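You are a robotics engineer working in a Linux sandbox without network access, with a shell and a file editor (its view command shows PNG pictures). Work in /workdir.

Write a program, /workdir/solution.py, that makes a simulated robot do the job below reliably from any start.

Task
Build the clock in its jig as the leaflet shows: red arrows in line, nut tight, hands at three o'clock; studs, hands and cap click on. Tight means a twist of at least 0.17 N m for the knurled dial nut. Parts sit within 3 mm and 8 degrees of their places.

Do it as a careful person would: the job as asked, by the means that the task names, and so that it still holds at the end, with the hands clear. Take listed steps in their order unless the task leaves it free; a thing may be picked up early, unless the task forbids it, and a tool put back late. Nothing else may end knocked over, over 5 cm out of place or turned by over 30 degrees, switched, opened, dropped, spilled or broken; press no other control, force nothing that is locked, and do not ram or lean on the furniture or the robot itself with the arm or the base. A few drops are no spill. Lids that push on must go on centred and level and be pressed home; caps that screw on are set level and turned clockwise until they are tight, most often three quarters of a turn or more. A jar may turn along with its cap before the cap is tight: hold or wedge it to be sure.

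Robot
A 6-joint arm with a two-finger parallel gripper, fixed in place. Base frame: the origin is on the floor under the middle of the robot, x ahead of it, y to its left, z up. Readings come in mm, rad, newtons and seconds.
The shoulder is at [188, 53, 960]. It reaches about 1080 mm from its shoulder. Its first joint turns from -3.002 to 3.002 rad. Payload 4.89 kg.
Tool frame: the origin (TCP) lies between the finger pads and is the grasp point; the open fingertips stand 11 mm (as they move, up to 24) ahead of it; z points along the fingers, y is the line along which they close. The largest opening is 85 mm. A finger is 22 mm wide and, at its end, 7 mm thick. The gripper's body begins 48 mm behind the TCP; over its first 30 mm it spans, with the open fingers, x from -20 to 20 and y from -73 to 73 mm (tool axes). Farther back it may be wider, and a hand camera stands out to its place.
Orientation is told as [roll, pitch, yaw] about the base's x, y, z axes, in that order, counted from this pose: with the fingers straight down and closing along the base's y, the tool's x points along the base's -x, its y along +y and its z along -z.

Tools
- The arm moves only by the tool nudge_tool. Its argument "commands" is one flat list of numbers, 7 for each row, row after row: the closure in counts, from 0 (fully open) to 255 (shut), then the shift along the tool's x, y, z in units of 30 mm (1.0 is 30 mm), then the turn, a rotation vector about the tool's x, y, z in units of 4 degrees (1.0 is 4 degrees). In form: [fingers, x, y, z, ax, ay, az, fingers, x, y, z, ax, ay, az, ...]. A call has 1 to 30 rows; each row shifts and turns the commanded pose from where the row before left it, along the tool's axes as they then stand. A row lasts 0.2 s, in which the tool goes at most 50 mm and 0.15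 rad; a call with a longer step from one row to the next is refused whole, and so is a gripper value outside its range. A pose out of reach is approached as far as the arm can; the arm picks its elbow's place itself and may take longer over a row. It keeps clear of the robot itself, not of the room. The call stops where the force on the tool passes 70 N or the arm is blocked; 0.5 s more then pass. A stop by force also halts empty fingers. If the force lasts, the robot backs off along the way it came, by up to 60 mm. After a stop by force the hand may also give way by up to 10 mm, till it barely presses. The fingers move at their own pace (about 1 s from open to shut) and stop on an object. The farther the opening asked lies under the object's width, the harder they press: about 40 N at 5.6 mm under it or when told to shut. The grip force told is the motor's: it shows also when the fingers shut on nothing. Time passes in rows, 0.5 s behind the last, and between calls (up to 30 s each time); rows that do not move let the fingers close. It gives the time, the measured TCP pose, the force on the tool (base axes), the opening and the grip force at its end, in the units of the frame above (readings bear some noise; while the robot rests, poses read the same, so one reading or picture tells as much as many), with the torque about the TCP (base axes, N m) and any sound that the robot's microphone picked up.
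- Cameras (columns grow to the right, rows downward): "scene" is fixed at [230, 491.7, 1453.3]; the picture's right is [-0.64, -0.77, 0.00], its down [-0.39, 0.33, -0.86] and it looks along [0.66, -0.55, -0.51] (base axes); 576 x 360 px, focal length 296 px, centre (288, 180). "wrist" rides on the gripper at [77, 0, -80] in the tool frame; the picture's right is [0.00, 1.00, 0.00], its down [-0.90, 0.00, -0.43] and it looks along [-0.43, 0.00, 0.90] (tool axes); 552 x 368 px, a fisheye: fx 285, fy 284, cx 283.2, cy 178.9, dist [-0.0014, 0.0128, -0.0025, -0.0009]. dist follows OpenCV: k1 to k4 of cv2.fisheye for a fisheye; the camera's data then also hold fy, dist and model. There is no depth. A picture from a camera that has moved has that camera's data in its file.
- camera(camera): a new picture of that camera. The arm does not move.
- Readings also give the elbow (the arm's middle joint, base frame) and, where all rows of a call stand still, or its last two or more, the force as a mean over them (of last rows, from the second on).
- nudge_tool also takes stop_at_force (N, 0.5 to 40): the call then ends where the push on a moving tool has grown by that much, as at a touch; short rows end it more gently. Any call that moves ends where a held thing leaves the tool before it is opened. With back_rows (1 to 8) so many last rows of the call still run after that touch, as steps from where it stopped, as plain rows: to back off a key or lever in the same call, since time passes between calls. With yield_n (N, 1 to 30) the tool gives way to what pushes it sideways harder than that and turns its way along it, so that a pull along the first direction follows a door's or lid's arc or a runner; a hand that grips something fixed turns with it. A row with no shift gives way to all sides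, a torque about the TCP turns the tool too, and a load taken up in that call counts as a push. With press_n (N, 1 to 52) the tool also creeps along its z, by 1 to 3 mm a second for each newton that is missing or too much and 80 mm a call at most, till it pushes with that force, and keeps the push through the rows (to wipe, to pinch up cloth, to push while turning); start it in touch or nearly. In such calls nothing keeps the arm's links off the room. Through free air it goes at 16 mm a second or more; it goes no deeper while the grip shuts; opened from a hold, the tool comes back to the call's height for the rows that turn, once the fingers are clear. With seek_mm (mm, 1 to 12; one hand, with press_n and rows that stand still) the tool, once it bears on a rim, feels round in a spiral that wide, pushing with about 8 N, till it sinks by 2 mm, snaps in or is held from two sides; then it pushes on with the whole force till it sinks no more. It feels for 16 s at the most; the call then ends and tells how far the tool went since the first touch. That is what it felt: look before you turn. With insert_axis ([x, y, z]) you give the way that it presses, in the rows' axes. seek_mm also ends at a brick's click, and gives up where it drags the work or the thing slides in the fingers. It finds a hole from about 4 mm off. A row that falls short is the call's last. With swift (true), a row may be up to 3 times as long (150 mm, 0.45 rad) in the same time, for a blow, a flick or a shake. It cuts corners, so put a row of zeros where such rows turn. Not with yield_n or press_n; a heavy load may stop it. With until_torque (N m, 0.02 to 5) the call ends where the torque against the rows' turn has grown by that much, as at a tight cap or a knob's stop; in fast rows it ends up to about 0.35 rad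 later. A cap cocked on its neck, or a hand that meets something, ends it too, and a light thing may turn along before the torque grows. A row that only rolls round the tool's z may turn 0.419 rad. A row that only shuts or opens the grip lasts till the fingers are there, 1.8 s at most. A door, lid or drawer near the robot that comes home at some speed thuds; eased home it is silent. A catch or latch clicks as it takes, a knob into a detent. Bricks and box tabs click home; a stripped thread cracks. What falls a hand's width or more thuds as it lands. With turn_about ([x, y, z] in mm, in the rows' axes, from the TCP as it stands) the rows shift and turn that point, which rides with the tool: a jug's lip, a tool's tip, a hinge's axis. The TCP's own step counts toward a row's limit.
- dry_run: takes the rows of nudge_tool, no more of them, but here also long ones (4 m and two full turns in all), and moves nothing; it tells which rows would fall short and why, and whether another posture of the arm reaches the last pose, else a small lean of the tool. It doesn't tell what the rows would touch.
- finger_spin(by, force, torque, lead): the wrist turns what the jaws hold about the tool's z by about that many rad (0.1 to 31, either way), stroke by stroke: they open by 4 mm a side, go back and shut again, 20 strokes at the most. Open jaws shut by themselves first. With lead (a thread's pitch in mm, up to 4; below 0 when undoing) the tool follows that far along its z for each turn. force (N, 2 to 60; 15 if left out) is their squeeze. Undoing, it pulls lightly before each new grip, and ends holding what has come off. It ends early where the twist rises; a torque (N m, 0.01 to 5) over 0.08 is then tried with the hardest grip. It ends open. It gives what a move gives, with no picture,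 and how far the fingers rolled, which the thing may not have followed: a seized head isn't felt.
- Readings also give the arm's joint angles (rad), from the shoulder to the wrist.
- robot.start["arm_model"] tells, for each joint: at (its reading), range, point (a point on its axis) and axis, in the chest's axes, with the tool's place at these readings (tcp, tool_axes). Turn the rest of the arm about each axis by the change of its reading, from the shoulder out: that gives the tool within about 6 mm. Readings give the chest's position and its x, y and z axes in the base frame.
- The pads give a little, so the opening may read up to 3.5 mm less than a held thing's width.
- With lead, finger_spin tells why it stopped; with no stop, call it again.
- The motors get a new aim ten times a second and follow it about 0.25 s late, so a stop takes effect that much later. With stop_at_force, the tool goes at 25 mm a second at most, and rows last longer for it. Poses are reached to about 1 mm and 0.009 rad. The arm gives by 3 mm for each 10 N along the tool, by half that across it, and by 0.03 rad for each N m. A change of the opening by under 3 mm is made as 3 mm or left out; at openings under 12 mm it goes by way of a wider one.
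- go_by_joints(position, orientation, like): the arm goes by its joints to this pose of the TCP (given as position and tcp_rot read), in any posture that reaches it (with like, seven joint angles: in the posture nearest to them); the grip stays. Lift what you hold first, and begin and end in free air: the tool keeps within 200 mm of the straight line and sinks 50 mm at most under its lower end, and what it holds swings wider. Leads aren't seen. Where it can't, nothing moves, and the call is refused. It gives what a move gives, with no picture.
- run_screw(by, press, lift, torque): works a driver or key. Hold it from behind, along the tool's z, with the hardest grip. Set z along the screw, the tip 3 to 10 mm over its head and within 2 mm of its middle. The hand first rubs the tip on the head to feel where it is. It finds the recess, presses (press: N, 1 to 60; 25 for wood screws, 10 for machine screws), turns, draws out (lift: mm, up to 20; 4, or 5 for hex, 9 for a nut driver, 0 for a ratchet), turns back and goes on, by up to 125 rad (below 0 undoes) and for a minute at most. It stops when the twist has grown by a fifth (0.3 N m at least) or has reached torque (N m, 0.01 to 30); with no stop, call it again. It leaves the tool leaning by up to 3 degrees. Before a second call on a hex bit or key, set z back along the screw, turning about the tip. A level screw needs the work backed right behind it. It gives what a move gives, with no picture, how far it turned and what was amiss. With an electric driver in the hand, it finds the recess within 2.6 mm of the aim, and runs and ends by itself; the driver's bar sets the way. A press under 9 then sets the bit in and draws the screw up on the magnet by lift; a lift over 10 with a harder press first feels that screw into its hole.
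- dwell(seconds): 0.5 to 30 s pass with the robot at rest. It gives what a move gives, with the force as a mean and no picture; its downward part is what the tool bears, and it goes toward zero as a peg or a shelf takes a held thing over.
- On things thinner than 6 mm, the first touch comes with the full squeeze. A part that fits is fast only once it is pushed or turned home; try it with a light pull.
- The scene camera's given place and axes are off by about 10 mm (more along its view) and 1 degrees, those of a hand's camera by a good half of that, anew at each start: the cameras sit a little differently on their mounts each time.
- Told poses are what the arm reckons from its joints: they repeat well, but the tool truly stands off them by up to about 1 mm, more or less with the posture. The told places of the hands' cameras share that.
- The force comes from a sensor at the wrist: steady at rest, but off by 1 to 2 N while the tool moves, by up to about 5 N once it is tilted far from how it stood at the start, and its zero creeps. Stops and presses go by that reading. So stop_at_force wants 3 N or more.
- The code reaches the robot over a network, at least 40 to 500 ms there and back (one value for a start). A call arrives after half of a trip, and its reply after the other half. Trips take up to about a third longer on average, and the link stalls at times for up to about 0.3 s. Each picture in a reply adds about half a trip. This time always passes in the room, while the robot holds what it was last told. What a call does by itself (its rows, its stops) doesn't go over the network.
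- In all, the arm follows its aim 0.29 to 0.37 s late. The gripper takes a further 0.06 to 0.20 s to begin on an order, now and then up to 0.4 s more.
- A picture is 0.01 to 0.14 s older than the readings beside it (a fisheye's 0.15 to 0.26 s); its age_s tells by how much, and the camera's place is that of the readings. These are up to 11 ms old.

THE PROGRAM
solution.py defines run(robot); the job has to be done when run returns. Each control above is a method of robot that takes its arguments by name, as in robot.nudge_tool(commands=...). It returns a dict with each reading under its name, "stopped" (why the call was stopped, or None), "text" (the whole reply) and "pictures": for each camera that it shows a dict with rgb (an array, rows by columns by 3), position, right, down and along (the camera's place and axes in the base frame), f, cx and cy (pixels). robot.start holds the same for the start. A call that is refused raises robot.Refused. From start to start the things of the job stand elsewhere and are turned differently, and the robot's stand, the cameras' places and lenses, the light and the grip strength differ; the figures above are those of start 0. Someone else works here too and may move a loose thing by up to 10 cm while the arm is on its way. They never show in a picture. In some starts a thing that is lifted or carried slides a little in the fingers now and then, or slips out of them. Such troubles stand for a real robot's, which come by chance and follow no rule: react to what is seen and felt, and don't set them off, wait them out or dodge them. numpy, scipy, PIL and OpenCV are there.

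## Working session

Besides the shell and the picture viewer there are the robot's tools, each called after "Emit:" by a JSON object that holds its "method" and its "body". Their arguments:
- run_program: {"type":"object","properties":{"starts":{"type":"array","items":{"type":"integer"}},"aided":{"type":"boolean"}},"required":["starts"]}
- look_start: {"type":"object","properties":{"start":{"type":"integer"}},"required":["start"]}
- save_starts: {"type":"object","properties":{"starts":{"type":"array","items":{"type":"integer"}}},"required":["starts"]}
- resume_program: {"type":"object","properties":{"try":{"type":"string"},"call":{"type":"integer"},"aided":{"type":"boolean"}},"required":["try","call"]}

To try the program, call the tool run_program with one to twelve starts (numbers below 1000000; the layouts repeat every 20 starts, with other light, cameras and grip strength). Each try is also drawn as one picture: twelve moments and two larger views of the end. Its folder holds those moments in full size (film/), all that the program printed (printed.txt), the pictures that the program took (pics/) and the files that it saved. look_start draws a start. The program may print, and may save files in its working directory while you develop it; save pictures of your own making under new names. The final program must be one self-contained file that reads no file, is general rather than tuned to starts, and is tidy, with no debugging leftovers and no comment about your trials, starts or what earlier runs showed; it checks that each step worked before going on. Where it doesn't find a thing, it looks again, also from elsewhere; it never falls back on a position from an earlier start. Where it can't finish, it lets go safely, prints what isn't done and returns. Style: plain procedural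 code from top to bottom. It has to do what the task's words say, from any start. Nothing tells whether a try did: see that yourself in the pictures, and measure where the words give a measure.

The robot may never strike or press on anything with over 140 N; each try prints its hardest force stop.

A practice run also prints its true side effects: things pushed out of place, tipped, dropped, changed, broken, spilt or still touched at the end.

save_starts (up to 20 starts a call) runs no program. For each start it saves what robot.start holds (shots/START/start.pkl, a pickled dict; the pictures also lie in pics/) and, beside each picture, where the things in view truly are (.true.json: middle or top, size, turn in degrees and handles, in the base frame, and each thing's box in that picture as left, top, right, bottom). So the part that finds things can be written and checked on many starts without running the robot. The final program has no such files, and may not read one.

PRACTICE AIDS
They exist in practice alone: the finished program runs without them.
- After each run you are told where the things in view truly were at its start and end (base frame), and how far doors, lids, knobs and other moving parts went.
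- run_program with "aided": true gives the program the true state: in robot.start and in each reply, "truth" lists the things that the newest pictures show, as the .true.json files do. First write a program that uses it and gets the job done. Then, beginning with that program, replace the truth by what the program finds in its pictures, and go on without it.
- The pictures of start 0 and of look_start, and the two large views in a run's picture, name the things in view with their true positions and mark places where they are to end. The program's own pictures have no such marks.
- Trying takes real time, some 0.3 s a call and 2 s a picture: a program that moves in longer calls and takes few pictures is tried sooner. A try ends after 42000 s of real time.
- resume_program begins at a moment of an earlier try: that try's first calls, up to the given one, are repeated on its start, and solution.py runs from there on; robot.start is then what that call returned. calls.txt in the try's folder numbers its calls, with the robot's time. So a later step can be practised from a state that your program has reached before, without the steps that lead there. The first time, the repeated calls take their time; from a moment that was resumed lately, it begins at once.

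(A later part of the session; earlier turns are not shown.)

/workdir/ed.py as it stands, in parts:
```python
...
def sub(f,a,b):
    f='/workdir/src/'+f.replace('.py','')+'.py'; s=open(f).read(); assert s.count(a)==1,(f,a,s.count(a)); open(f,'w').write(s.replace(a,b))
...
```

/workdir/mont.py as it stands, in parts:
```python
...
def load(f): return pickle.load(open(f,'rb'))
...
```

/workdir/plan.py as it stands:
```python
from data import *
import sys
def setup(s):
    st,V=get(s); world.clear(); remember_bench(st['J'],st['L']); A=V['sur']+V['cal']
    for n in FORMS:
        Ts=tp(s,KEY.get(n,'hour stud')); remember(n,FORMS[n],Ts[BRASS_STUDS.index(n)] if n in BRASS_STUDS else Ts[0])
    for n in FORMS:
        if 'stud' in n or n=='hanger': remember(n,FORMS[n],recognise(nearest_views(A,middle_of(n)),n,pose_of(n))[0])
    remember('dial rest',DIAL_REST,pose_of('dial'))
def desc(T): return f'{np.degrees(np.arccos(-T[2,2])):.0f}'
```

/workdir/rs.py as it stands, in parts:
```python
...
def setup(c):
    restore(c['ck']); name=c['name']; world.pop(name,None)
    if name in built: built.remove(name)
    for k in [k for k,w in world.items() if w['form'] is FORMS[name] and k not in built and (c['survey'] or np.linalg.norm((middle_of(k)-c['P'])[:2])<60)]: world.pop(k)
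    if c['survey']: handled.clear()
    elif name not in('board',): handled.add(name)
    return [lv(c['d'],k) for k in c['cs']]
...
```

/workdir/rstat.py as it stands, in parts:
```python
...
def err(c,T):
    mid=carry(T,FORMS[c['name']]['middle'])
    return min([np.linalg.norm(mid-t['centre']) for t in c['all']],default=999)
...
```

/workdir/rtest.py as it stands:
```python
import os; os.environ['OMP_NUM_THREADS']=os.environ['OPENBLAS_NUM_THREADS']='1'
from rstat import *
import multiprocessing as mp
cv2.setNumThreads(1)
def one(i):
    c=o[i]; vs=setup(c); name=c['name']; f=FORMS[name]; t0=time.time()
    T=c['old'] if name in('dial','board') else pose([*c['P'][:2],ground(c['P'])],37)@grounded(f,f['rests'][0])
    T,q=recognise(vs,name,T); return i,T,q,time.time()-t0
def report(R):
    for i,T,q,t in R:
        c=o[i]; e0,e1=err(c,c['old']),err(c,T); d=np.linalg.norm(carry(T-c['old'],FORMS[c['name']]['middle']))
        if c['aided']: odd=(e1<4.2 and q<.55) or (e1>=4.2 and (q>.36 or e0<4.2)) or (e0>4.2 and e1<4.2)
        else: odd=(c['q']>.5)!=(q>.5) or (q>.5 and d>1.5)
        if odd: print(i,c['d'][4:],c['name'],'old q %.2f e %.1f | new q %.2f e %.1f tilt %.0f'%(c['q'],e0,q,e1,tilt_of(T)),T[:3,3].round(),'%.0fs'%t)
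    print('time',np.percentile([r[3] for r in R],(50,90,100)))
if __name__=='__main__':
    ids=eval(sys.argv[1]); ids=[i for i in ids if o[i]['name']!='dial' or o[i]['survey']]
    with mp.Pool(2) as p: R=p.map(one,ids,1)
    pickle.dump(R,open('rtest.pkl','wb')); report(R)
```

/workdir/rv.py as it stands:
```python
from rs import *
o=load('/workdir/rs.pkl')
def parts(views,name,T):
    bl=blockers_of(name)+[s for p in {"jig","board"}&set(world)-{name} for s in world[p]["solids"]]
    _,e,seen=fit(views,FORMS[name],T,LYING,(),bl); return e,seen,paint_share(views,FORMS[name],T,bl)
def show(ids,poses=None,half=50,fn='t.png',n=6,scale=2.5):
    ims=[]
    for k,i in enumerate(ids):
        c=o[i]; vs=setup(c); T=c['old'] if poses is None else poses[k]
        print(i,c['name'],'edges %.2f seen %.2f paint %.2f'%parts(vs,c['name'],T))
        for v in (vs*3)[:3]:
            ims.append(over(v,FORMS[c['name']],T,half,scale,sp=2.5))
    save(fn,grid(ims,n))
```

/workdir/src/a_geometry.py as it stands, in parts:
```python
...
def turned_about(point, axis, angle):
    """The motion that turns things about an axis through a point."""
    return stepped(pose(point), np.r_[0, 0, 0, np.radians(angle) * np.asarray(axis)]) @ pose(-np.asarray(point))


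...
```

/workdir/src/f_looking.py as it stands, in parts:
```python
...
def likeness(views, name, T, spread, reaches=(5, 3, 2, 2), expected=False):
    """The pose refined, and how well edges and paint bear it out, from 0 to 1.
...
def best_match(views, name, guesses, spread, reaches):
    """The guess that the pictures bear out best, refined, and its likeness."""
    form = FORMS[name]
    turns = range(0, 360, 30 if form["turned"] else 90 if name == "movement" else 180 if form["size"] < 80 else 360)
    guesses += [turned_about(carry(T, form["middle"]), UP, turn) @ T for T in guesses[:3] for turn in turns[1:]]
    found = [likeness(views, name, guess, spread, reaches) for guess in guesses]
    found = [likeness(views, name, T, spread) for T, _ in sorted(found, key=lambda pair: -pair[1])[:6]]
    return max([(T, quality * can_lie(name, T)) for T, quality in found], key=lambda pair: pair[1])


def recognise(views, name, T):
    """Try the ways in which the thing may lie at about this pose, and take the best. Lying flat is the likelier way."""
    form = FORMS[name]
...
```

```bash
cd /workdir && cat src/i_steps.py; cat devrun.py
```

```text
# ---------------------------------------------------------------- the steps of the job


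def from_the_clock(point):
    return np.linalg.norm((point - pose_of("jig")[:3, 3])[:2])


def ways_in_the_clock(name, views):
    """Poses in which a part may have come down in or near its seat."""
    seat = seats(name)[0][0]
    if "stud" in name:
        return [pose(carry(pose_of("dial"), hole + up * UP)) for hole in STUD_HOLES for up in (6, 9)]
    heights = dict(movement=(0, 9), hanger=(0, 8, 20), dial=(0, 10), nut=(0, 2, 5.7, 9, 12, 19)).get(name, (0, 3, 7, 14))
    turns = [0] if FORMS[name]["turned"] else range(0, 360, 10)
    ways = [raised(seat, height) @ pose(yaw=turn) for height in heights for turn in turns]
    if name == "hanger":
        x, y = seat[:2, 3]
        ways += [T for T, _ in search(views, HANGER, [(pose(18 * UP), 19, turns)], (x - 90, x + 90, y - 90, y + 90), 1.0, 4)]
    return ways


def look_at_seat(robot, name, enough=0.55):
    """See whether and how a part sits in the clock. Any way but the right one needs a likeness of enough."""
    seat, spread = seats(name)[0][0], [2, 2, 2, 3, 3, 5]
    set_fingers(robot, 85)
    views = close_views(robot, name, seat, (-60, 60))
    track_clock(views, placed(FORMS[name], seat))
    T, quality = likeness(views, name, seats(name)[0][0], spread, expected=True)
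    if quality < 0.45 or name == "nut":
        found = [likeness(views, name, guess, spread, (6, 4, 2), True) for guess in ways_in_the_clock(name, views)]
        T, quality = likeness(views, name, max(found, key=lambda pair: pair[1])[0], spread, (3, 2), True)
        if quality < enough:
            return
    remember(name, FORMS[name], T)


def check_nut_on_thread():
    """A nut that lies upside down slides past its thread, down to the dial."""
    T = pose_of("nut")
    if from_the_clock(T[:3, 3]) < 4 and T[2, 2] > 0 and T[2, 3] < DIAL_FACE + NUT_ON_THREAD / 2:
        remember("nut", NUT, turned_over(T))


def seek(robot, name):
    """Look for a thing round about its last place, and then all over the table."""
    set_fingers(robot, 85)
    place = lost.get(name, pose_of("jig"))[:3, 3] * [1, 1, 0] + TABLE * UP
    low = [*FORMS, "jig", "dial rest"]
    take_stock(robot, [name], [view for turn in (-60, 60) for view in look_at(robot, place, 250, turn, 5, but=low)])
    if name not in world:
        lost.pop(name, None)


def find(robot, name):
    """Make sure of where the part is that comes next."""
    near_clock = name in lost and from_the_clock(lost[name][:3, 3]) < 100
    if name not in world and near_clock:
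        look_at_seat(robot, name)
    if name not in world:
        seek(robot, name)
    if name not in world and near_clock:
        look_at_seat(robot, name, 0.35)
    if name not in world:
        raise DeadEnd(f"the {name} is not to be seen")


def park(robot, name):
    """Move a part to a free spot, where it can be taken from any side, and turn it toward its usual rest."""
    spots = free_spots(name, middle_of(name))
    grasps = [dict(grasp, cost=grasp["cost"] + way_to_lay(name, grasp["grip"], grasp["width"])[1])
              for grasp in exact_grasps(name) + rough_grasps(name) if (pose_of(name) @ grasp["tool"])[2, 2] < -0.2]
    grasp, _ = best_grasp(name, grasps, lambda grasp: parking_goals(name, grasp["grip"], grasp["width"], spots))
    if grasp is None:
        forget(name)
        raise Setback(f"there is no room to take the {name}")
    pick(robot, name, grasp)
    put_down(robot)
    if not grasp["exact"]:
        shunned.append(arm["tool"])
    set_fingers(robot, 85)
    identify(robot, name, lost[name])


def clear_jig(robot, but):
    """Move away the small parts that lie where the clock is to be."""
    for _ in range(12):
        for name in loose_things():
            if name in lost and name not in world and name != but:
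                seek(robot, name)
        near = [name for name in loose_things() if name in world and name not in ("board", "dial", "movement", but)
                and from_the_clock(middle_of(name)) < 105 + FORMS[name]["size"]]
        if not near:
            return
        park(robot, max(near, key=lambda name: middle_of(name)[2]))
    raise Setback("the jig is not clear")


def height_over_seat(name):
    return pose_of(name)[2, 3] - seats(name)[0][0][2, 3]


def sits_right(name, degrees=5):
    """Whether a part is in its seat, or as near as it gets before it is pressed or screwed home."""
    T = pose_of(name)
    seat = min((goal for goal, _ in seats(name)), key=lambda goal: angle_between(goal, T))
    loose = name == "nut" or "stud" in name
    return (np.linalg.norm((T - seat)[:2, 3]) < 3 and -2 < height_over_seat(name) < (8 if loose else 2.5)
            and tilt_of(T) < (12 if loose else 5)
            and (FORMS[name]["turned"] or abs(wrap(heading(T[:3, 0]) - heading(seat[:3, 0]))) < degrees))


def insert(robot, name):
    """Bring the held part into its seat and let go."""
    goal, room, _ = best_goal(name, arm["grip"], arm["width"], releases(name))
    if room < -2:
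        raise Setback(f"the {name} does not sit well in the fingers")

    def goal_of():
        return min((T for T, _ in releases(name)), key=lambda T: angle_between(T, goal))

    height = 12 if name == "movement" else 9 if "stud" in name else SHAFT_TIP + 4 - goal[2, 3]
    for _ in range(3):
        home = hover(robot, goal_of, height)
        if (feel_for_hole if "stud" in name else lower_into_place)(robot, raised(home, -1.5), 3.5):
            break
        if not still_held():
            raise Setback(f"the {name} has slipped out")
        rise(robot, home[2, 3] + height + 10 - arm["tool"][2, 3])
    else:
        shunned.append(home)
        raise Setback(f"the {name} does not go into its place")
    for force in (15, 30) if "hand" in name or name == "cap" else ():
        if not arm["snapped"]:
            push_down(robot, force)
    let_go(robot)
    rise(robot, 45)


def transfer(robot, name, least_room):
    """Take a part to its seat, or to a free spot if it needs a better grasp."""
    goals = releases(name)
    grasp, room = best_grasp(name, exact_grasps(name), lambda grasp: goals)
    if grasp is None or room < least_room:
        park(robot, name)
    else:
        pick(robot, name, grasp)
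        insert(robot, name)


def take_dial(robot, bearing, flip):
    def pick_pose(raised_by=0):
        return dial_pick_pose(pose_of("dial"), bearing, flip, raised_by)

    back = pose((0, 0, -40))
    set_fingers(robot, DIAL_GAP)
    travel(robot, raised(pick_pose() @ back, 50))
    go(robot, pick_pose() @ back, step=10, stop_at_force=6)
    sight_again(robot, "dial", [1.5, 1.5, 0.3, 0.1, 0.1, 0.5])
    correct(robot, pick_pose() @ back)
    try:
        if not go(robot, arm["aim"] @ inverse(back), step=5, stop_at_force=4):
            raise Setback("the fingers met the dial's rim")
        follow(robot, [pick_pose(angle) for angle in range(1, 13)])
        lifted = [pick_pose(angle) for angle in np.linspace(13, DIAL_SLOPE, 7)]
        shut_on(robot, "dial", inverse(rim_tool(bearing, flip)), 9)
    except Setback:
        go(robot, arm["aim"] @ back, step=8)
        raise
    follow(robot, lifted)
    arm["width"] = 6.0
    rise(robot, 70)
    check_grip(look(robot))


def transfer_dial(robot):
    side, bearing, flip, room = best_rim_grasp(pose_of("dial"), seats("dial")[0][0])
    if room < 0:
        raise Setback("there is no room to take the dial")
    fold_wrist(robot, side)
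    take_dial(robot, bearing, flip)
    for _ in range(3):
        home = hover(robot, lambda: dial_over_seat(seats("dial")[0][0], bearing), SHAFT_TIP + 5 - 768 - DIAL_DROP)
        if lower_into_place(robot, home, 2.5):
            break
        rise(robot, 40)
    else:
        raise Setback("the dial does not go over the shaft")
    lay_dial(robot, seats("dial")[0][0], bearing)
    fold_wrist(robot, 1)


def seat_part(robot, name):
    for rounds in range(7):
        if "dial" not in built:
            clear_jig(robot, name)
        find(robot, name)
        if name == "nut":
            check_nut_on_thread()
        if sits_right(name):
            built.append(name)
            return
        if name == "dial":
            transfer_dial(robot)
        else:
            transfer(robot, name, 1.5 if rounds == 0 else -2)
    raise Setback(f"the {name} is not in its place")


def upright_over(name, place, width):
    """An upright tool pose at a place in the clock, turned so that it has the most room."""
    poses = [hand_pose(place, heading(place - SHOULDER) + turn) for turn in (0, -30, 30, -60, 60, -90, 90, -120, 120)]
    touched = [name, "movement", "dial"]
    return max(poses, key=lambda T: room_along([T, raised(T, 10), raised(T, 30)], width, but=touched, enough=6))


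def stand_over(robot, name, height, width):
    """Hold the upright hand exactly over a part in the clock, with its fingertips this high."""
    def goal():
        return upright_over(name, np.array([*pose_of(name)[:2, 3], height + fingertip(width)]), width)

    set_fingers(robot, width)
    travel(robot, raised(goal(), 15))
    track_clock([look(robot)])
    correct(robot, goal())


def tighten_nut(robot, name):
    grip_height = DIAL_FACE + 2.5 + fingertip(24)
    stand_over(robot, name, SHAFT_TIP + 3, 36)
    place = np.array([*arm["tool"][:2, 3], grip_height])
    if descend(robot, pose(place)) > 2:
        raise Setback("the fingers met something beside the nut")
    for _ in range(9):
        reply = note(robot.finger_spin(by=6.28, force=20, torque=0.25, lead=1.0))
        arm.update(aim=arm["tool"], counts=counts_for(opening()))
        if reply["stopped"]:
            break
        correct(robot, hand_pose(place, heading(-arm["tool"][:3, 0])))
    tight = "torque asked" in str(reply["stopped"])
    rise(robot, 45)
    look_at_seat(robot, name)
    if not tight or pose_of(name)[2, 3] > DIAL_FACE + 1.5:
        raise Setback("the nut is not tight on the dial")


def press_home(robot, name):
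    """Press a part with the fingertips until it clicks; they straddle the shaft where it sticks out."""
    top = pose_of(name)[2, 3] + FORMS[name]["corners"][:, 2].max()
    width = {"hour hand": 7, "minute hand": 6}.get(name, 0)
    stand_over(robot, name, top + 8 if width == 0 else SHAFT_TIP + 4, width)
    if descend(robot, pose((0, 0, top - 6 + fingertip(width)))) < 1:
        raise Setback(f"the fingertips did not meet the {name}")
    for force in (15, 30, 45, 52):
        if not arm["snapped"]:
            push_down(robot, force)
    rise(robot, 30)


def click_on(robot, name):
    """Seat a part and see that it clicks. Without a click, it has to be seen right down after the hardest push."""
    if name in built:
        built.remove(name)
        if name in world:
            forget(name)
    seat_part(robot, name)
    if not arm["snapped"]:
        press_home(robot, name)
    if not arm["snapped"]:
        forget(name)
        built.remove(name)
        find(robot, name)
        if not sits_right(name) or height_over_seat(name) > 0.7:
            raise Setback(f"the {name} did not click")
        built.append(name)
    arm["snapped"] = False


def inspect(robot, name):
    """A last look at the clock."""
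    set_fingers(robot, 85)
    views = close_views(robot, "dial", pose_of("dial"))
    track_clock(views)
    amiss = []
    for part in built[built.index("dial"):]:
        T, quality = likeness(views, part, pose_of(part), [1, 1, 1, 1, 1, 3], expected=True)
        remember(part, FORMS[part], T)
        if (quality < 0.25 and part != "nut") or not sits_right(part, 8):
            amiss.append(part)
    if amiss:
        raise DeadEnd(f"these parts do not look right: {', '.join(amiss)}")


def survey(robot, name):
    views = find_bench(robot)
    take_stock(robot, loose_things(), views + tour(robot, 0))


def check_table(robot, name):
    """Make sure of where all parts are: one that lay on the jig would be shut in under the dial."""
    set_fingers(robot, 85)
    take_stock(robot, loose_things(), tour(robot, 0))


def attempt(robot, step, name):
    """Do a step, and after a setback begin it afresh."""
    for tries in range(8):
        try:
            if tries:
                recover(robot)
            if tries and built:
                set_fingers(robot, 85)
                track_clock(close_views(robot, "movement", pose_of("movement"), (-60, 60)))
            return step(robot, name)
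        except DeadEnd:
            raise
        except (Setback, robot.Refused) as why:
            print(f"{name}: {why}")
    raise Setback(f"the {name} keeps failing")


def withdraw(robot):
    """Let go of what is still held, on the table if that can be done, and take the hand up and away."""
    try:
        recover(robot)
    except (Setback, robot.Refused):
        if arm["held"]:
            descend(robot, pose((0, 0, TABLE)), 4)
            let_go(robot)
    go(robot, raised(arm["aim"], np.clip(1000 - arm["aim"][2, 3], 1, 150)), stop_at_force=15)


STEPS = [(survey, "table"), (seat_part, "movement"), (seat_part, "hanger"), (check_table, "dial"),
         (seat_part, "dial"), (seat_part, "nut"), (tighten_nut, "nut"),
         *[(click_on, name) for name in ["white stud", *BRASS_STUDS, "hour hand", "minute hand", "cap"]], (inspect, "clock")]


def run(robot):
    for store in (world, lost, built, handled, shunned):
        store.clear()
    arm.update(counts=0.0, held=None, grip=None, load=(), width=-1.0, snapped=False, offsets=[])
    note(robot.start)
    arm["aim"] = arm["tool"]
    for number, (step, name) in enumerate(STEPS):
        try:
            attempt(robot, step, name)
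        except Setback as why:
            left = [name] if step is inspect else dict.fromkeys(part for _, part in STEPS[max(number, 1):-1])
            print(f"Stopped: {why}. Not done: {', '.join(left)}.")
            break
    else:
        print("The clock is built.")
    withdraw(robot)
"""dev wrapper: logs calls, saves views and a checkpoint at each step"""
import lib,sys,traceback
from lib import *
cur=[0]
def dump(robot,i,f=None):
    cur[0]=i
    st=dict(i=i,v=3,world={k:w['pose'] for k,w in world.items()},lost=dict(lost),built=list(built),arm=dict(arm),mount=mount.copy(),cast=cast.copy(),n=robot.n,handled=set(handled),shunned=list(shunned))
    pickle.dump(st,open(f or f'ck{i:02d}.pkl','wb'))
ALL=dict(FORMS,jig=JIG,room=ROOM,leaflet=LEAFLET,**{'dial rest':DIAL_REST})
def restore(f):
    st=load(f); world.clear(); lost.clear(); lost.update(st['lost']); built[:]=st['built']; arm.update(st['arm']); mount[:]=st['mount']; cast[:]=st['cast']; shunned[:]=st.get('shunned',[]); handled.clear(); handled.update(st.get('handled',st['built']))
    for k,T in st['world'].items():
        if k!='unknown': remember(k,ALL[k],T)
    if 'v' not in st and st['i']>=3: st['i']+=1
    if st.get('v',1)<3 and st['i']>7: st['i']=7+(st['i']-7)//2
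    return st
R=[None]
def say(*a):
    if R[0]: print('  >',*a,file=R[0].log,flush=True)
def wrapf(name,fmt):
    f=getattr(lib,name)
    def g(*a,**k):
        r=f(*a,**k); say(name,fmt(r,*a,**k)); return r
    setattr(lib,name,g)
wrapf('check_grip',lambda r,v:f"{arm['held']} q={len(arm['looks'])} {pp(arm['grip'])}")
wrapf('track',lambda r,v,n,*a:f"{n[0]} q={r:.2f} {pp(pose_of('dial' if 'dial' in n else n[0]))}")
wrapf('descend',lambda r,*a:f"left {r:.1f}")
wrapf('hover',lambda r,rb,g,h:f"err {(arm['tool']-raised(r,h))[:3,3]} {angle_between(arm['tool'],r):.1f} tool {eul(r)}")
wrapf('best_grasp',lambda r,n,*a:f"{n} room {r[1]:.1f} "+(f"cost {r[0]['cost']:.1f} exact {r[0]['exact']} tool {eul(pose_of(n)@r[0]['tool'])}" if r[0] else ''))
wrapf('best_rim_grasp',lambda r,*a:str(r))
wrapf('sits_right',lambda r,n,*a:f"{n} {r} {pp(pose_of(n))}")
_lk=lib.likeness
def lk(views,name,T,*a,**k):
    r=_lk(views,name,T,*a,**k); who=sys._getframe(1).f_code.co_name
    if who in('sight_again','seen_in_place') and (who!='seen_in_place' or r[1]<.35): say(who,name,f'q={r[1]:.2f} moved {(r[0]-T)[:3,3]} {angle_between(T,r[0]):.1f} -> {pp(r[0])}')
    return r
lib.likeness=lk
_rc=lib.recognise
def rc(views,name,T):
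    r=_rc(views,name,T); say('recognise',name,f'q={r[1]:.2f} {pp(r[0])}'); return r
lib.recognise=rc
wrapf('look_at_seat',lambda r,rb,n,*a:f"{n} "+(pp(pose_of(n)) if n in world else 'none'))
wrapf('park',lambda r,rb,n:n)
_rec=lib.recover
def rec(robot):
    dump(robot,cur[0],f'ckR{robot.n}.pkl'); say('RECOVER',robot.n); _rec(robot)
lib.recover=rec
def main(robot,ck=None,until=99,verbose=False,patch=None):
    t0=time.time(); robot=Spy(robot,verbose); R[0]=robot; first=0
    if ck:
        st=restore(ck); first=st['i']; robot.n=st['n']
        if patch: patch(robot)
        if 'ckR' in ck: _rec(robot)
    else: note(robot.start); arm['aim']=arm['tool']
    try:
        for i,(step,name) in enumerate(lib.STEPS):
            if first<=i<until:
                dump(robot,i); robot.tag=f'_{i:02d}'; say('=====',i,step.__name__,name,round(time.time()-t0)); lib.attempt(robot,step,name)
        dump(robot,min(until,len(lib.STEPS)))
        if until==99: withdraw(robot)
    except Exception: print(traceback.format_exc()[-700:] if not isinstance(sys.exc_info()[1],Setback) else f"FAILED: {sys.exc_info()[1]}")
    print('calls',robot.n,'wall',round(time.time()-t0))
def with_drops(names,seed,tilt=0.0):
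    """practice only: let each named part fall once while it is carried to its seat"""
    rng=np.random.default_rng(seed); todo=set(names); _ins=lib.insert
    def ins(robot,name):
        if name in todo:
            todo.discard(name)
            goal=best_goal(name,arm['grip'],arm['width'],releases(name))[0]
            ps=route(arm['aim'],raised(goal@inverse(arm['grip']),50))
            if ps:
                k=int(rng.uniform(0,1)*len(ps)); 
                if k: follow(robot,ps[:k])
                if rng.uniform()<tilt:
                    for _ in range(20):
                        T=raised(turned_about(arm['aim'][:3,3],toward(rng.uniform(0,360)),rng.uniform(30,70))@arm['aim'],30)
                        p2=route(arm['aim'],T)
                        if p2 and room_along([T],30)>10: follow(robot,p2); break
                say('DROP',name,pp(arm['tool']@arm['grip']))
                set_fingers(robot,arm['width']+10); set_fingers(robot,0)
                raise Setback('dropped for practice')
        return _ins(robot,name)
    lib.insert=ins
def fail_dial_once():
    _l=lib.lower_into_place; n=[0]
    def f(robot,home,slack):
        if arm['held']=='dial' and not n[0]: n[0]=1; raise Setback('practice')
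        return _l(robot,home,slack)
    lib.lower_into_place=f

def no_push_in_insert():
    _p=lib.push_down
    def f(robot,force,rows=6,**o):
        if sys._getframe(1).f_code.co_name=='insert': return
        return _p(robot,force,rows,**o)
    lib.push_down=f
def random_drops(robot,count,tilt=0.15):
    seed=int(np.asarray(robot.start['pictures']['wrist']['rgb']).sum()); rng=np.random.default_rng(seed)
    names=[str(n) for n in rng.choice(['movement','hanger','nut','white stud',*BRASS_STUDS,'hour hand','minute hand','cap'],count,replace=False)]
    print('drops:',names); with_drops(names,seed,tilt)
```

```bash
cd /workdir && time python3 rtest.py "[657,658,665,368,369,370,371,372,467,455,482,135,342,436,31,572]"; cat rstat.py
```

```text
658 start231 hanger old q 0.24 e 62.4 | new q 0.58 e 1.4 tilt 47 [ 675. -243.  757.] 53s
368 start210 minute hand old q 0.38 e 16.9 | new q 0.68 e 0.6 tilt 28 [ 567. -149.  797.] 53s
369 start210 minute hand old q 0.19 e 51.2 | new q 0.70 e 0.6 tilt 29 [ 568. -149.  797.] 50s
370 start210 minute hand old q 0.33 e 11.8 | new q 0.66 e 0.4 tilt 28 [ 567. -150.  797.] 50s
371 start210 minute hand old q 0.35 e 10.3 | new q 0.71 e 0.9 tilt 28 [ 567. -149.  797.] 52s
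372 start210 minute hand old q 0.41 e 16.9 | new q 0.70 e 0.6 tilt 29 [ 567. -149.  798.] 52s
467 start213 hanger old q 0.23 e 10.3 | new q 0.52 e 1.8 tilt 22 [ 959. -610.  745.] 5s
455 start213 hour hand old q 0.37 e 1.7 | new q 0.51 e 1.7 tilt 1 [ 727. -471.  757.] 5s
time [51.05 55.02 55.36]
from rv import *
import collections
def err(c,T):
    mid=carry(T,FORMS[c['name']]['middle'])
    return min([np.linalg.norm(mid-t['centre']) for t in c['all']],default=999)
if __name__=='__main__':
  S=collections.defaultdict(list)
  for i,c in enumerate(o):
    if c['name'] in('dial','board'): continue
    good=err(c,c['old'])<3 if c['aided'] else c['q']>.5
    if not c['aided'] and not good: continue
    vs=setup(c); S[c['name'][:10],good].append((*parts(vs,c['name'],c['old']),i))
  for k in sorted(S):
    a=np.array(S[k]); qs=(0,10,50,100) if k[1] else (0,50,90,100)
    print(k,len(a),'edges',np.percentile(a[:,0],qs),'paint',np.percentile(a[:,2],qs),'lowE',a[np.argsort(a[:,0])[:3],3].astype(int),'lowP',a[np.argsort(a[:,2])[:3],3].astype(int))
real	4m41.132s
user	9m8.816s
sys	0m0.336s
```

```bash
cd /workdir && python3 -c "
from rstat import *
R=pickle.load(open('rtest.pkl','rb'))
for i,T,q,t in R:
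    c=o[i]; print(i,c['d'][4:],c['name'],'P',np.round(c['P']),'q %.2f e %.1f'%(q,err(c,T)),T[:3,3].round(),round(t),len(setup(c)))
"; cat rv.py; cat tcand.py
```

```text
657 start231 hanger P [ 624. -191.  760.] q 0.28 e 61.1 [ 631. -201.  759.] 53 3
658 start231 hanger P [ 662. -223.  760.] q 0.58 e 1.4 [ 675. -243.  757.] 53 3
665 start231 hanger P [ 678. -180.  760.] q 0.35 e 20.4 [ 692. -195.  793.] 55 3
368 start210 minute hand P [ 600. -154.  778.] q 0.68 e 0.6 [ 567. -149.  797.] 53 3
369 start210 minute hand P [ 548. -158.  775.] q 0.70 e 0.6 [ 568. -149.  797.] 50 3
370 start210 minute hand P [ 592. -152.  777.] q 0.66 e 0.4 [ 567. -150.  797.] 50 3
371 start210 minute hand P [ 607. -150.  775.] q 0.71 e 0.9 [ 567. -149.  797.] 52 3
372 start210 minute hand P [ 604. -152.  776.] q 0.70 e 0.6 [ 567. -149.  798.] 52 3
467 start213 hanger P [ 926. -609.  744.] q 0.52 e 1.8 [ 959. -610.  745.] 5 3
455 start213 hour hand P [ 732. -487.  751.] q 0.51 e 1.7 [ 727. -471.  757.] 5 3
482 start213 brass stud A P [624. -76. 749.] q 0.75 e 0.9 [621. -76. 746.] 2 3
135 start127 brass stud B P [ 800. -488.  754.] q 0.00 e 209.0 [ 798. -487.  760.] 5 3
342 start209 brass stud B P [ 817. -408.  759.] q 0.00 e 147.7 [ 814. -407.  761.] 5 3
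436 start212 hanger P [ 730. -220.  761.] q 0.25 e 116.9 [ 684. -204.  760.] 55 3
31 start123 hanger P [ 926. -214.  753.] q 0.21 e 175.7 [ 921. -175.  752.] 55 3
572 start216 brass stud C P [607. -52. 781.] q 0.00 e 4.4 [ 607. -120.  785.] 5 3
from rs import *
o=load('/workdir/rs.pkl')
def parts(views,name,T):
    bl=blockers_of(name)+[s for p in {"jig","board"}&set(world)-{name} for s in world[p]["solids"]]
    _,e,seen=fit(views,FORMS[name],T,LYING,(),bl); return e,seen,paint_share(views,FORMS[name],T,bl)
def show(ids,poses=None,half=50,fn='t.png',n=6,scale=2.5):
    ims=[]
        c=o[i]; vs=setup(c); T=c['old'] if poses is None else poses[k]
        print(i,c['name'],'edges %.2f seen %.2f paint %.2f'%parts(vs,c['name'],T))
        for v in (vs*3)[:3]:
            ims.append(over(v,FORMS[c['name']],T,half,scale,sp=2.5))
    save(fn,grid(ims,n))
import os; os.environ['OMP_NUM_THREADS']=os.environ['OPENBLAS_NUM_THREADS']='1'
from plan import *
import multiprocessing as mp
cv2.setNumThreads(1)
def one(s):
    st,V=get(s); world.clear(); remember_bench(st['J'],st['L']); A=V['sur']+V['cal']+V['over']; out=f'{s}'
    for n in FORMS:
        Ts=tp(s,KEY.get(n,'hour stud'))
        if n not in BRASS_STUDS[1:]:
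            t0=time.time(); cs=candidates(A,n,[],False); f=FORMS[n]
            rk=[[k for k,c in enumerate(cs) if np.linalg.norm((carry(c,f['middle'])-carry(T,f['middle']))[:2])<25][:1] for T in Ts]
            out+=f' {n[:4]}{sorted(r[0] if r else 9 for r in rk)}'.replace('[0]','')
        remember(n,FORMS[n],Ts[BRASS_STUDS.index(n)] if n in BRASS_STUDS else Ts[0])
    return out
with mp.Pool(2) as p:
    for r in p.imap(one,range(60,80)): print(r,flush=True)
```

```bash
cd /workdir && python3 -c "
from rstat import *
R={i:T for i,T,q,t in pickle.load(open('rtest.pkl','rb'))}
show([658,665,665,657],[R[658],R[658],R[665],R[658]],half=70,n=6,scale=1.8)
"
```

```text
658 hanger edges 0.66 seen 1.00 paint 0.40
665 hanger edges 0.56 seen 1.00 paint 0.40
665 hanger edges 0.39 seen 1.00 paint 0.40
657 hanger edges 0.60 seen 1.00 paint 0.40
```

View /workdir/t.png

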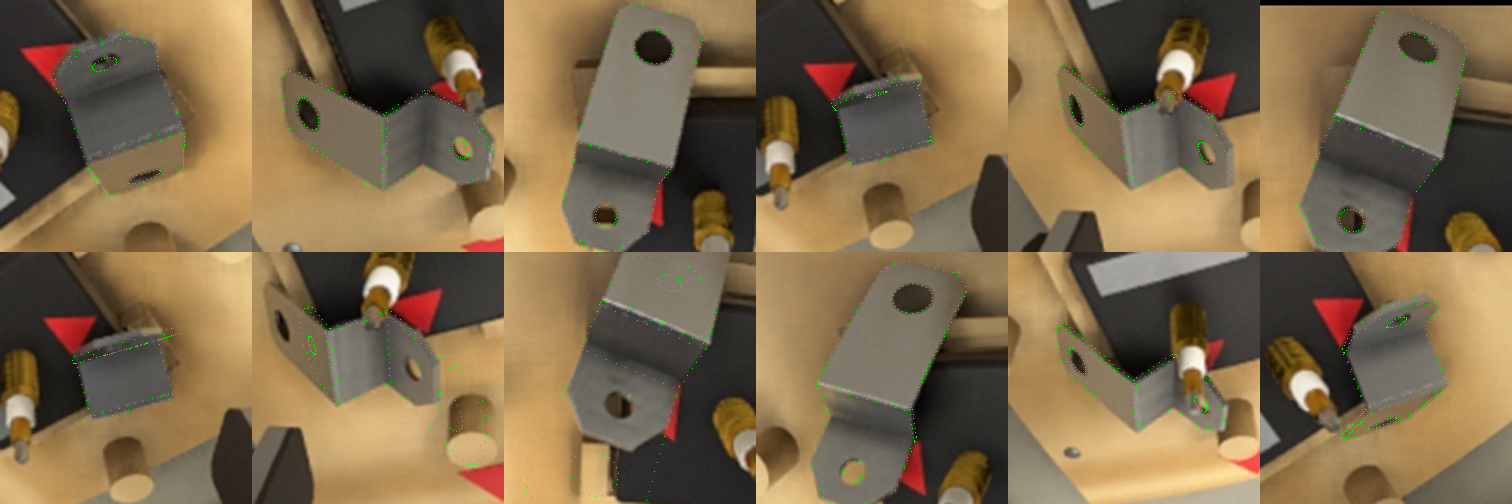

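```bash
cd /workdir && cat ed.py tplan2.py plan.py && python3 - <<'E'
from ed import *
sub('f_looking','''    found = [likeness(views, name, guess, spread, reaches) for guess in guesses]
    found = [likeness(views, name, T, spread) for T, _ in sorted(found, key=lambda pair: -pair[1])[:6]]
''','''    found = [likeness(views, name, guess, spread, reaches) for guess in guesses]
    guesses = [T for T, _ in sorted(found, key=lambda pair: -pair[1])[:6]]
    if name == "hanger":
        # Its two plates are easily taken for each other.
        guesses += [T @ turned_about((29.75, 0, -7.75), (0, 1, 0), 180) for T in guesses]
    found = [likeness(views, name, T, spread) for T in guesses]
''')
E
python3 rtest.py "[665,657]"
```

```text
import re
def sub(f,a,b):
    f='/workdir/src/'+f.replace('.py','')+'.py'; s=open(f).read(); assert s.count(a)==1,(f,a,s.count(a)); open(f,'w').write(s.replace(a,b))
def rep(f,name,new):
    """replace a top-level function (up to the next top-level statement)"""
    f='/workdir/src/'+f.replace('.py','')+'.py'; s=open(f).read()
    m=re.search(r'^def %s\(.*?(?=^[^\s]|\Z)'%name,s,re.S|re.M); assert m,(f,name)
    new=new.strip('\n'); tail='\n\n\n' if m.end()<len(s) else '\n'
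    open(f,'w').write(s[:m.start()]+(new+tail if new else '')+s[m.end():])
from plan import *
import lib
new=lib.within_reach
def old(T):
    posture = arm_posture(T[:3, 3], T[:3, 2])
    return (230 < posture["stretch"] < UPPER_ARM + FOREARM - 12 and posture["span"] > 230 and -175 < posture["fold"] < 148
            and abs(wrist_roll(T)) < 169 and abs(T[:3, 2] @ posture["left"]) < 0.96)
for s in range(int(sys.argv[1]),80,2):
  res=[]
  for f in (new,):
    lib.within_reach=f
    setup(s); built.clear(); out=''
    for n in ['movement','hanger','dial','nut','white stud']+BRASS_STUDS+['hour hand','minute hand','cap']:
        if n=='dial':
            for k in list(world):
                if k in FORMS and k not in built+['board','dial'] and from_the_clock(middle_of(k))<105+FORMS[k]['size']:
                    remember(k,FORMS[k],pose(free_spots(k,middle_of(k))[0][1],30)@FORMS[k]['rests'][0])
            r=best_rim_grasp(pose_of('dial'),seats('dial')[0][0]); out+=f' dial{r[0]:+d}/{r[1]}/{r[3]:.1f}'
        else:
            goals=releases(n); g,room=best_grasp(n,exact_grasps(n),lambda g:goals); out+=f' {max(room,-9):.1f}'
        remember(n,FORMS[n],seats(n)[0][0]); built.append(n)
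    res.append(out)
  print(s,res[0],flush=True)
from data import *
import sys
def setup(s):
    st,V=get(s); world.clear(); remember_bench(st['J'],st['L']); A=V['sur']+V['cal']
    for n in FORMS:
        Ts=tp(s,KEY.get(n,'hour stud')); remember(n,FORMS[n],Ts[BRASS_STUDS.index(n)] if n in BRASS_STUDS else Ts[0])
    for n in FORMS:
        if 'stud' in n or n=='hanger': remember(n,FORMS[n],recognise(nearest_views(A,middle_of(n)),n,pose_of(n))[0])
    remember('dial rest',DIAL_REST,pose_of('dial'))
def desc(T): return f'{np.degrees(np.arccos(-T[2,2])):.0f}'
665 start231 hanger old q 0.26 e 64.2 | new q 0.43 e 1.4 tilt 51 [ 674. -241.  755.] 54s
time [53.9  54.12 54.17]
```

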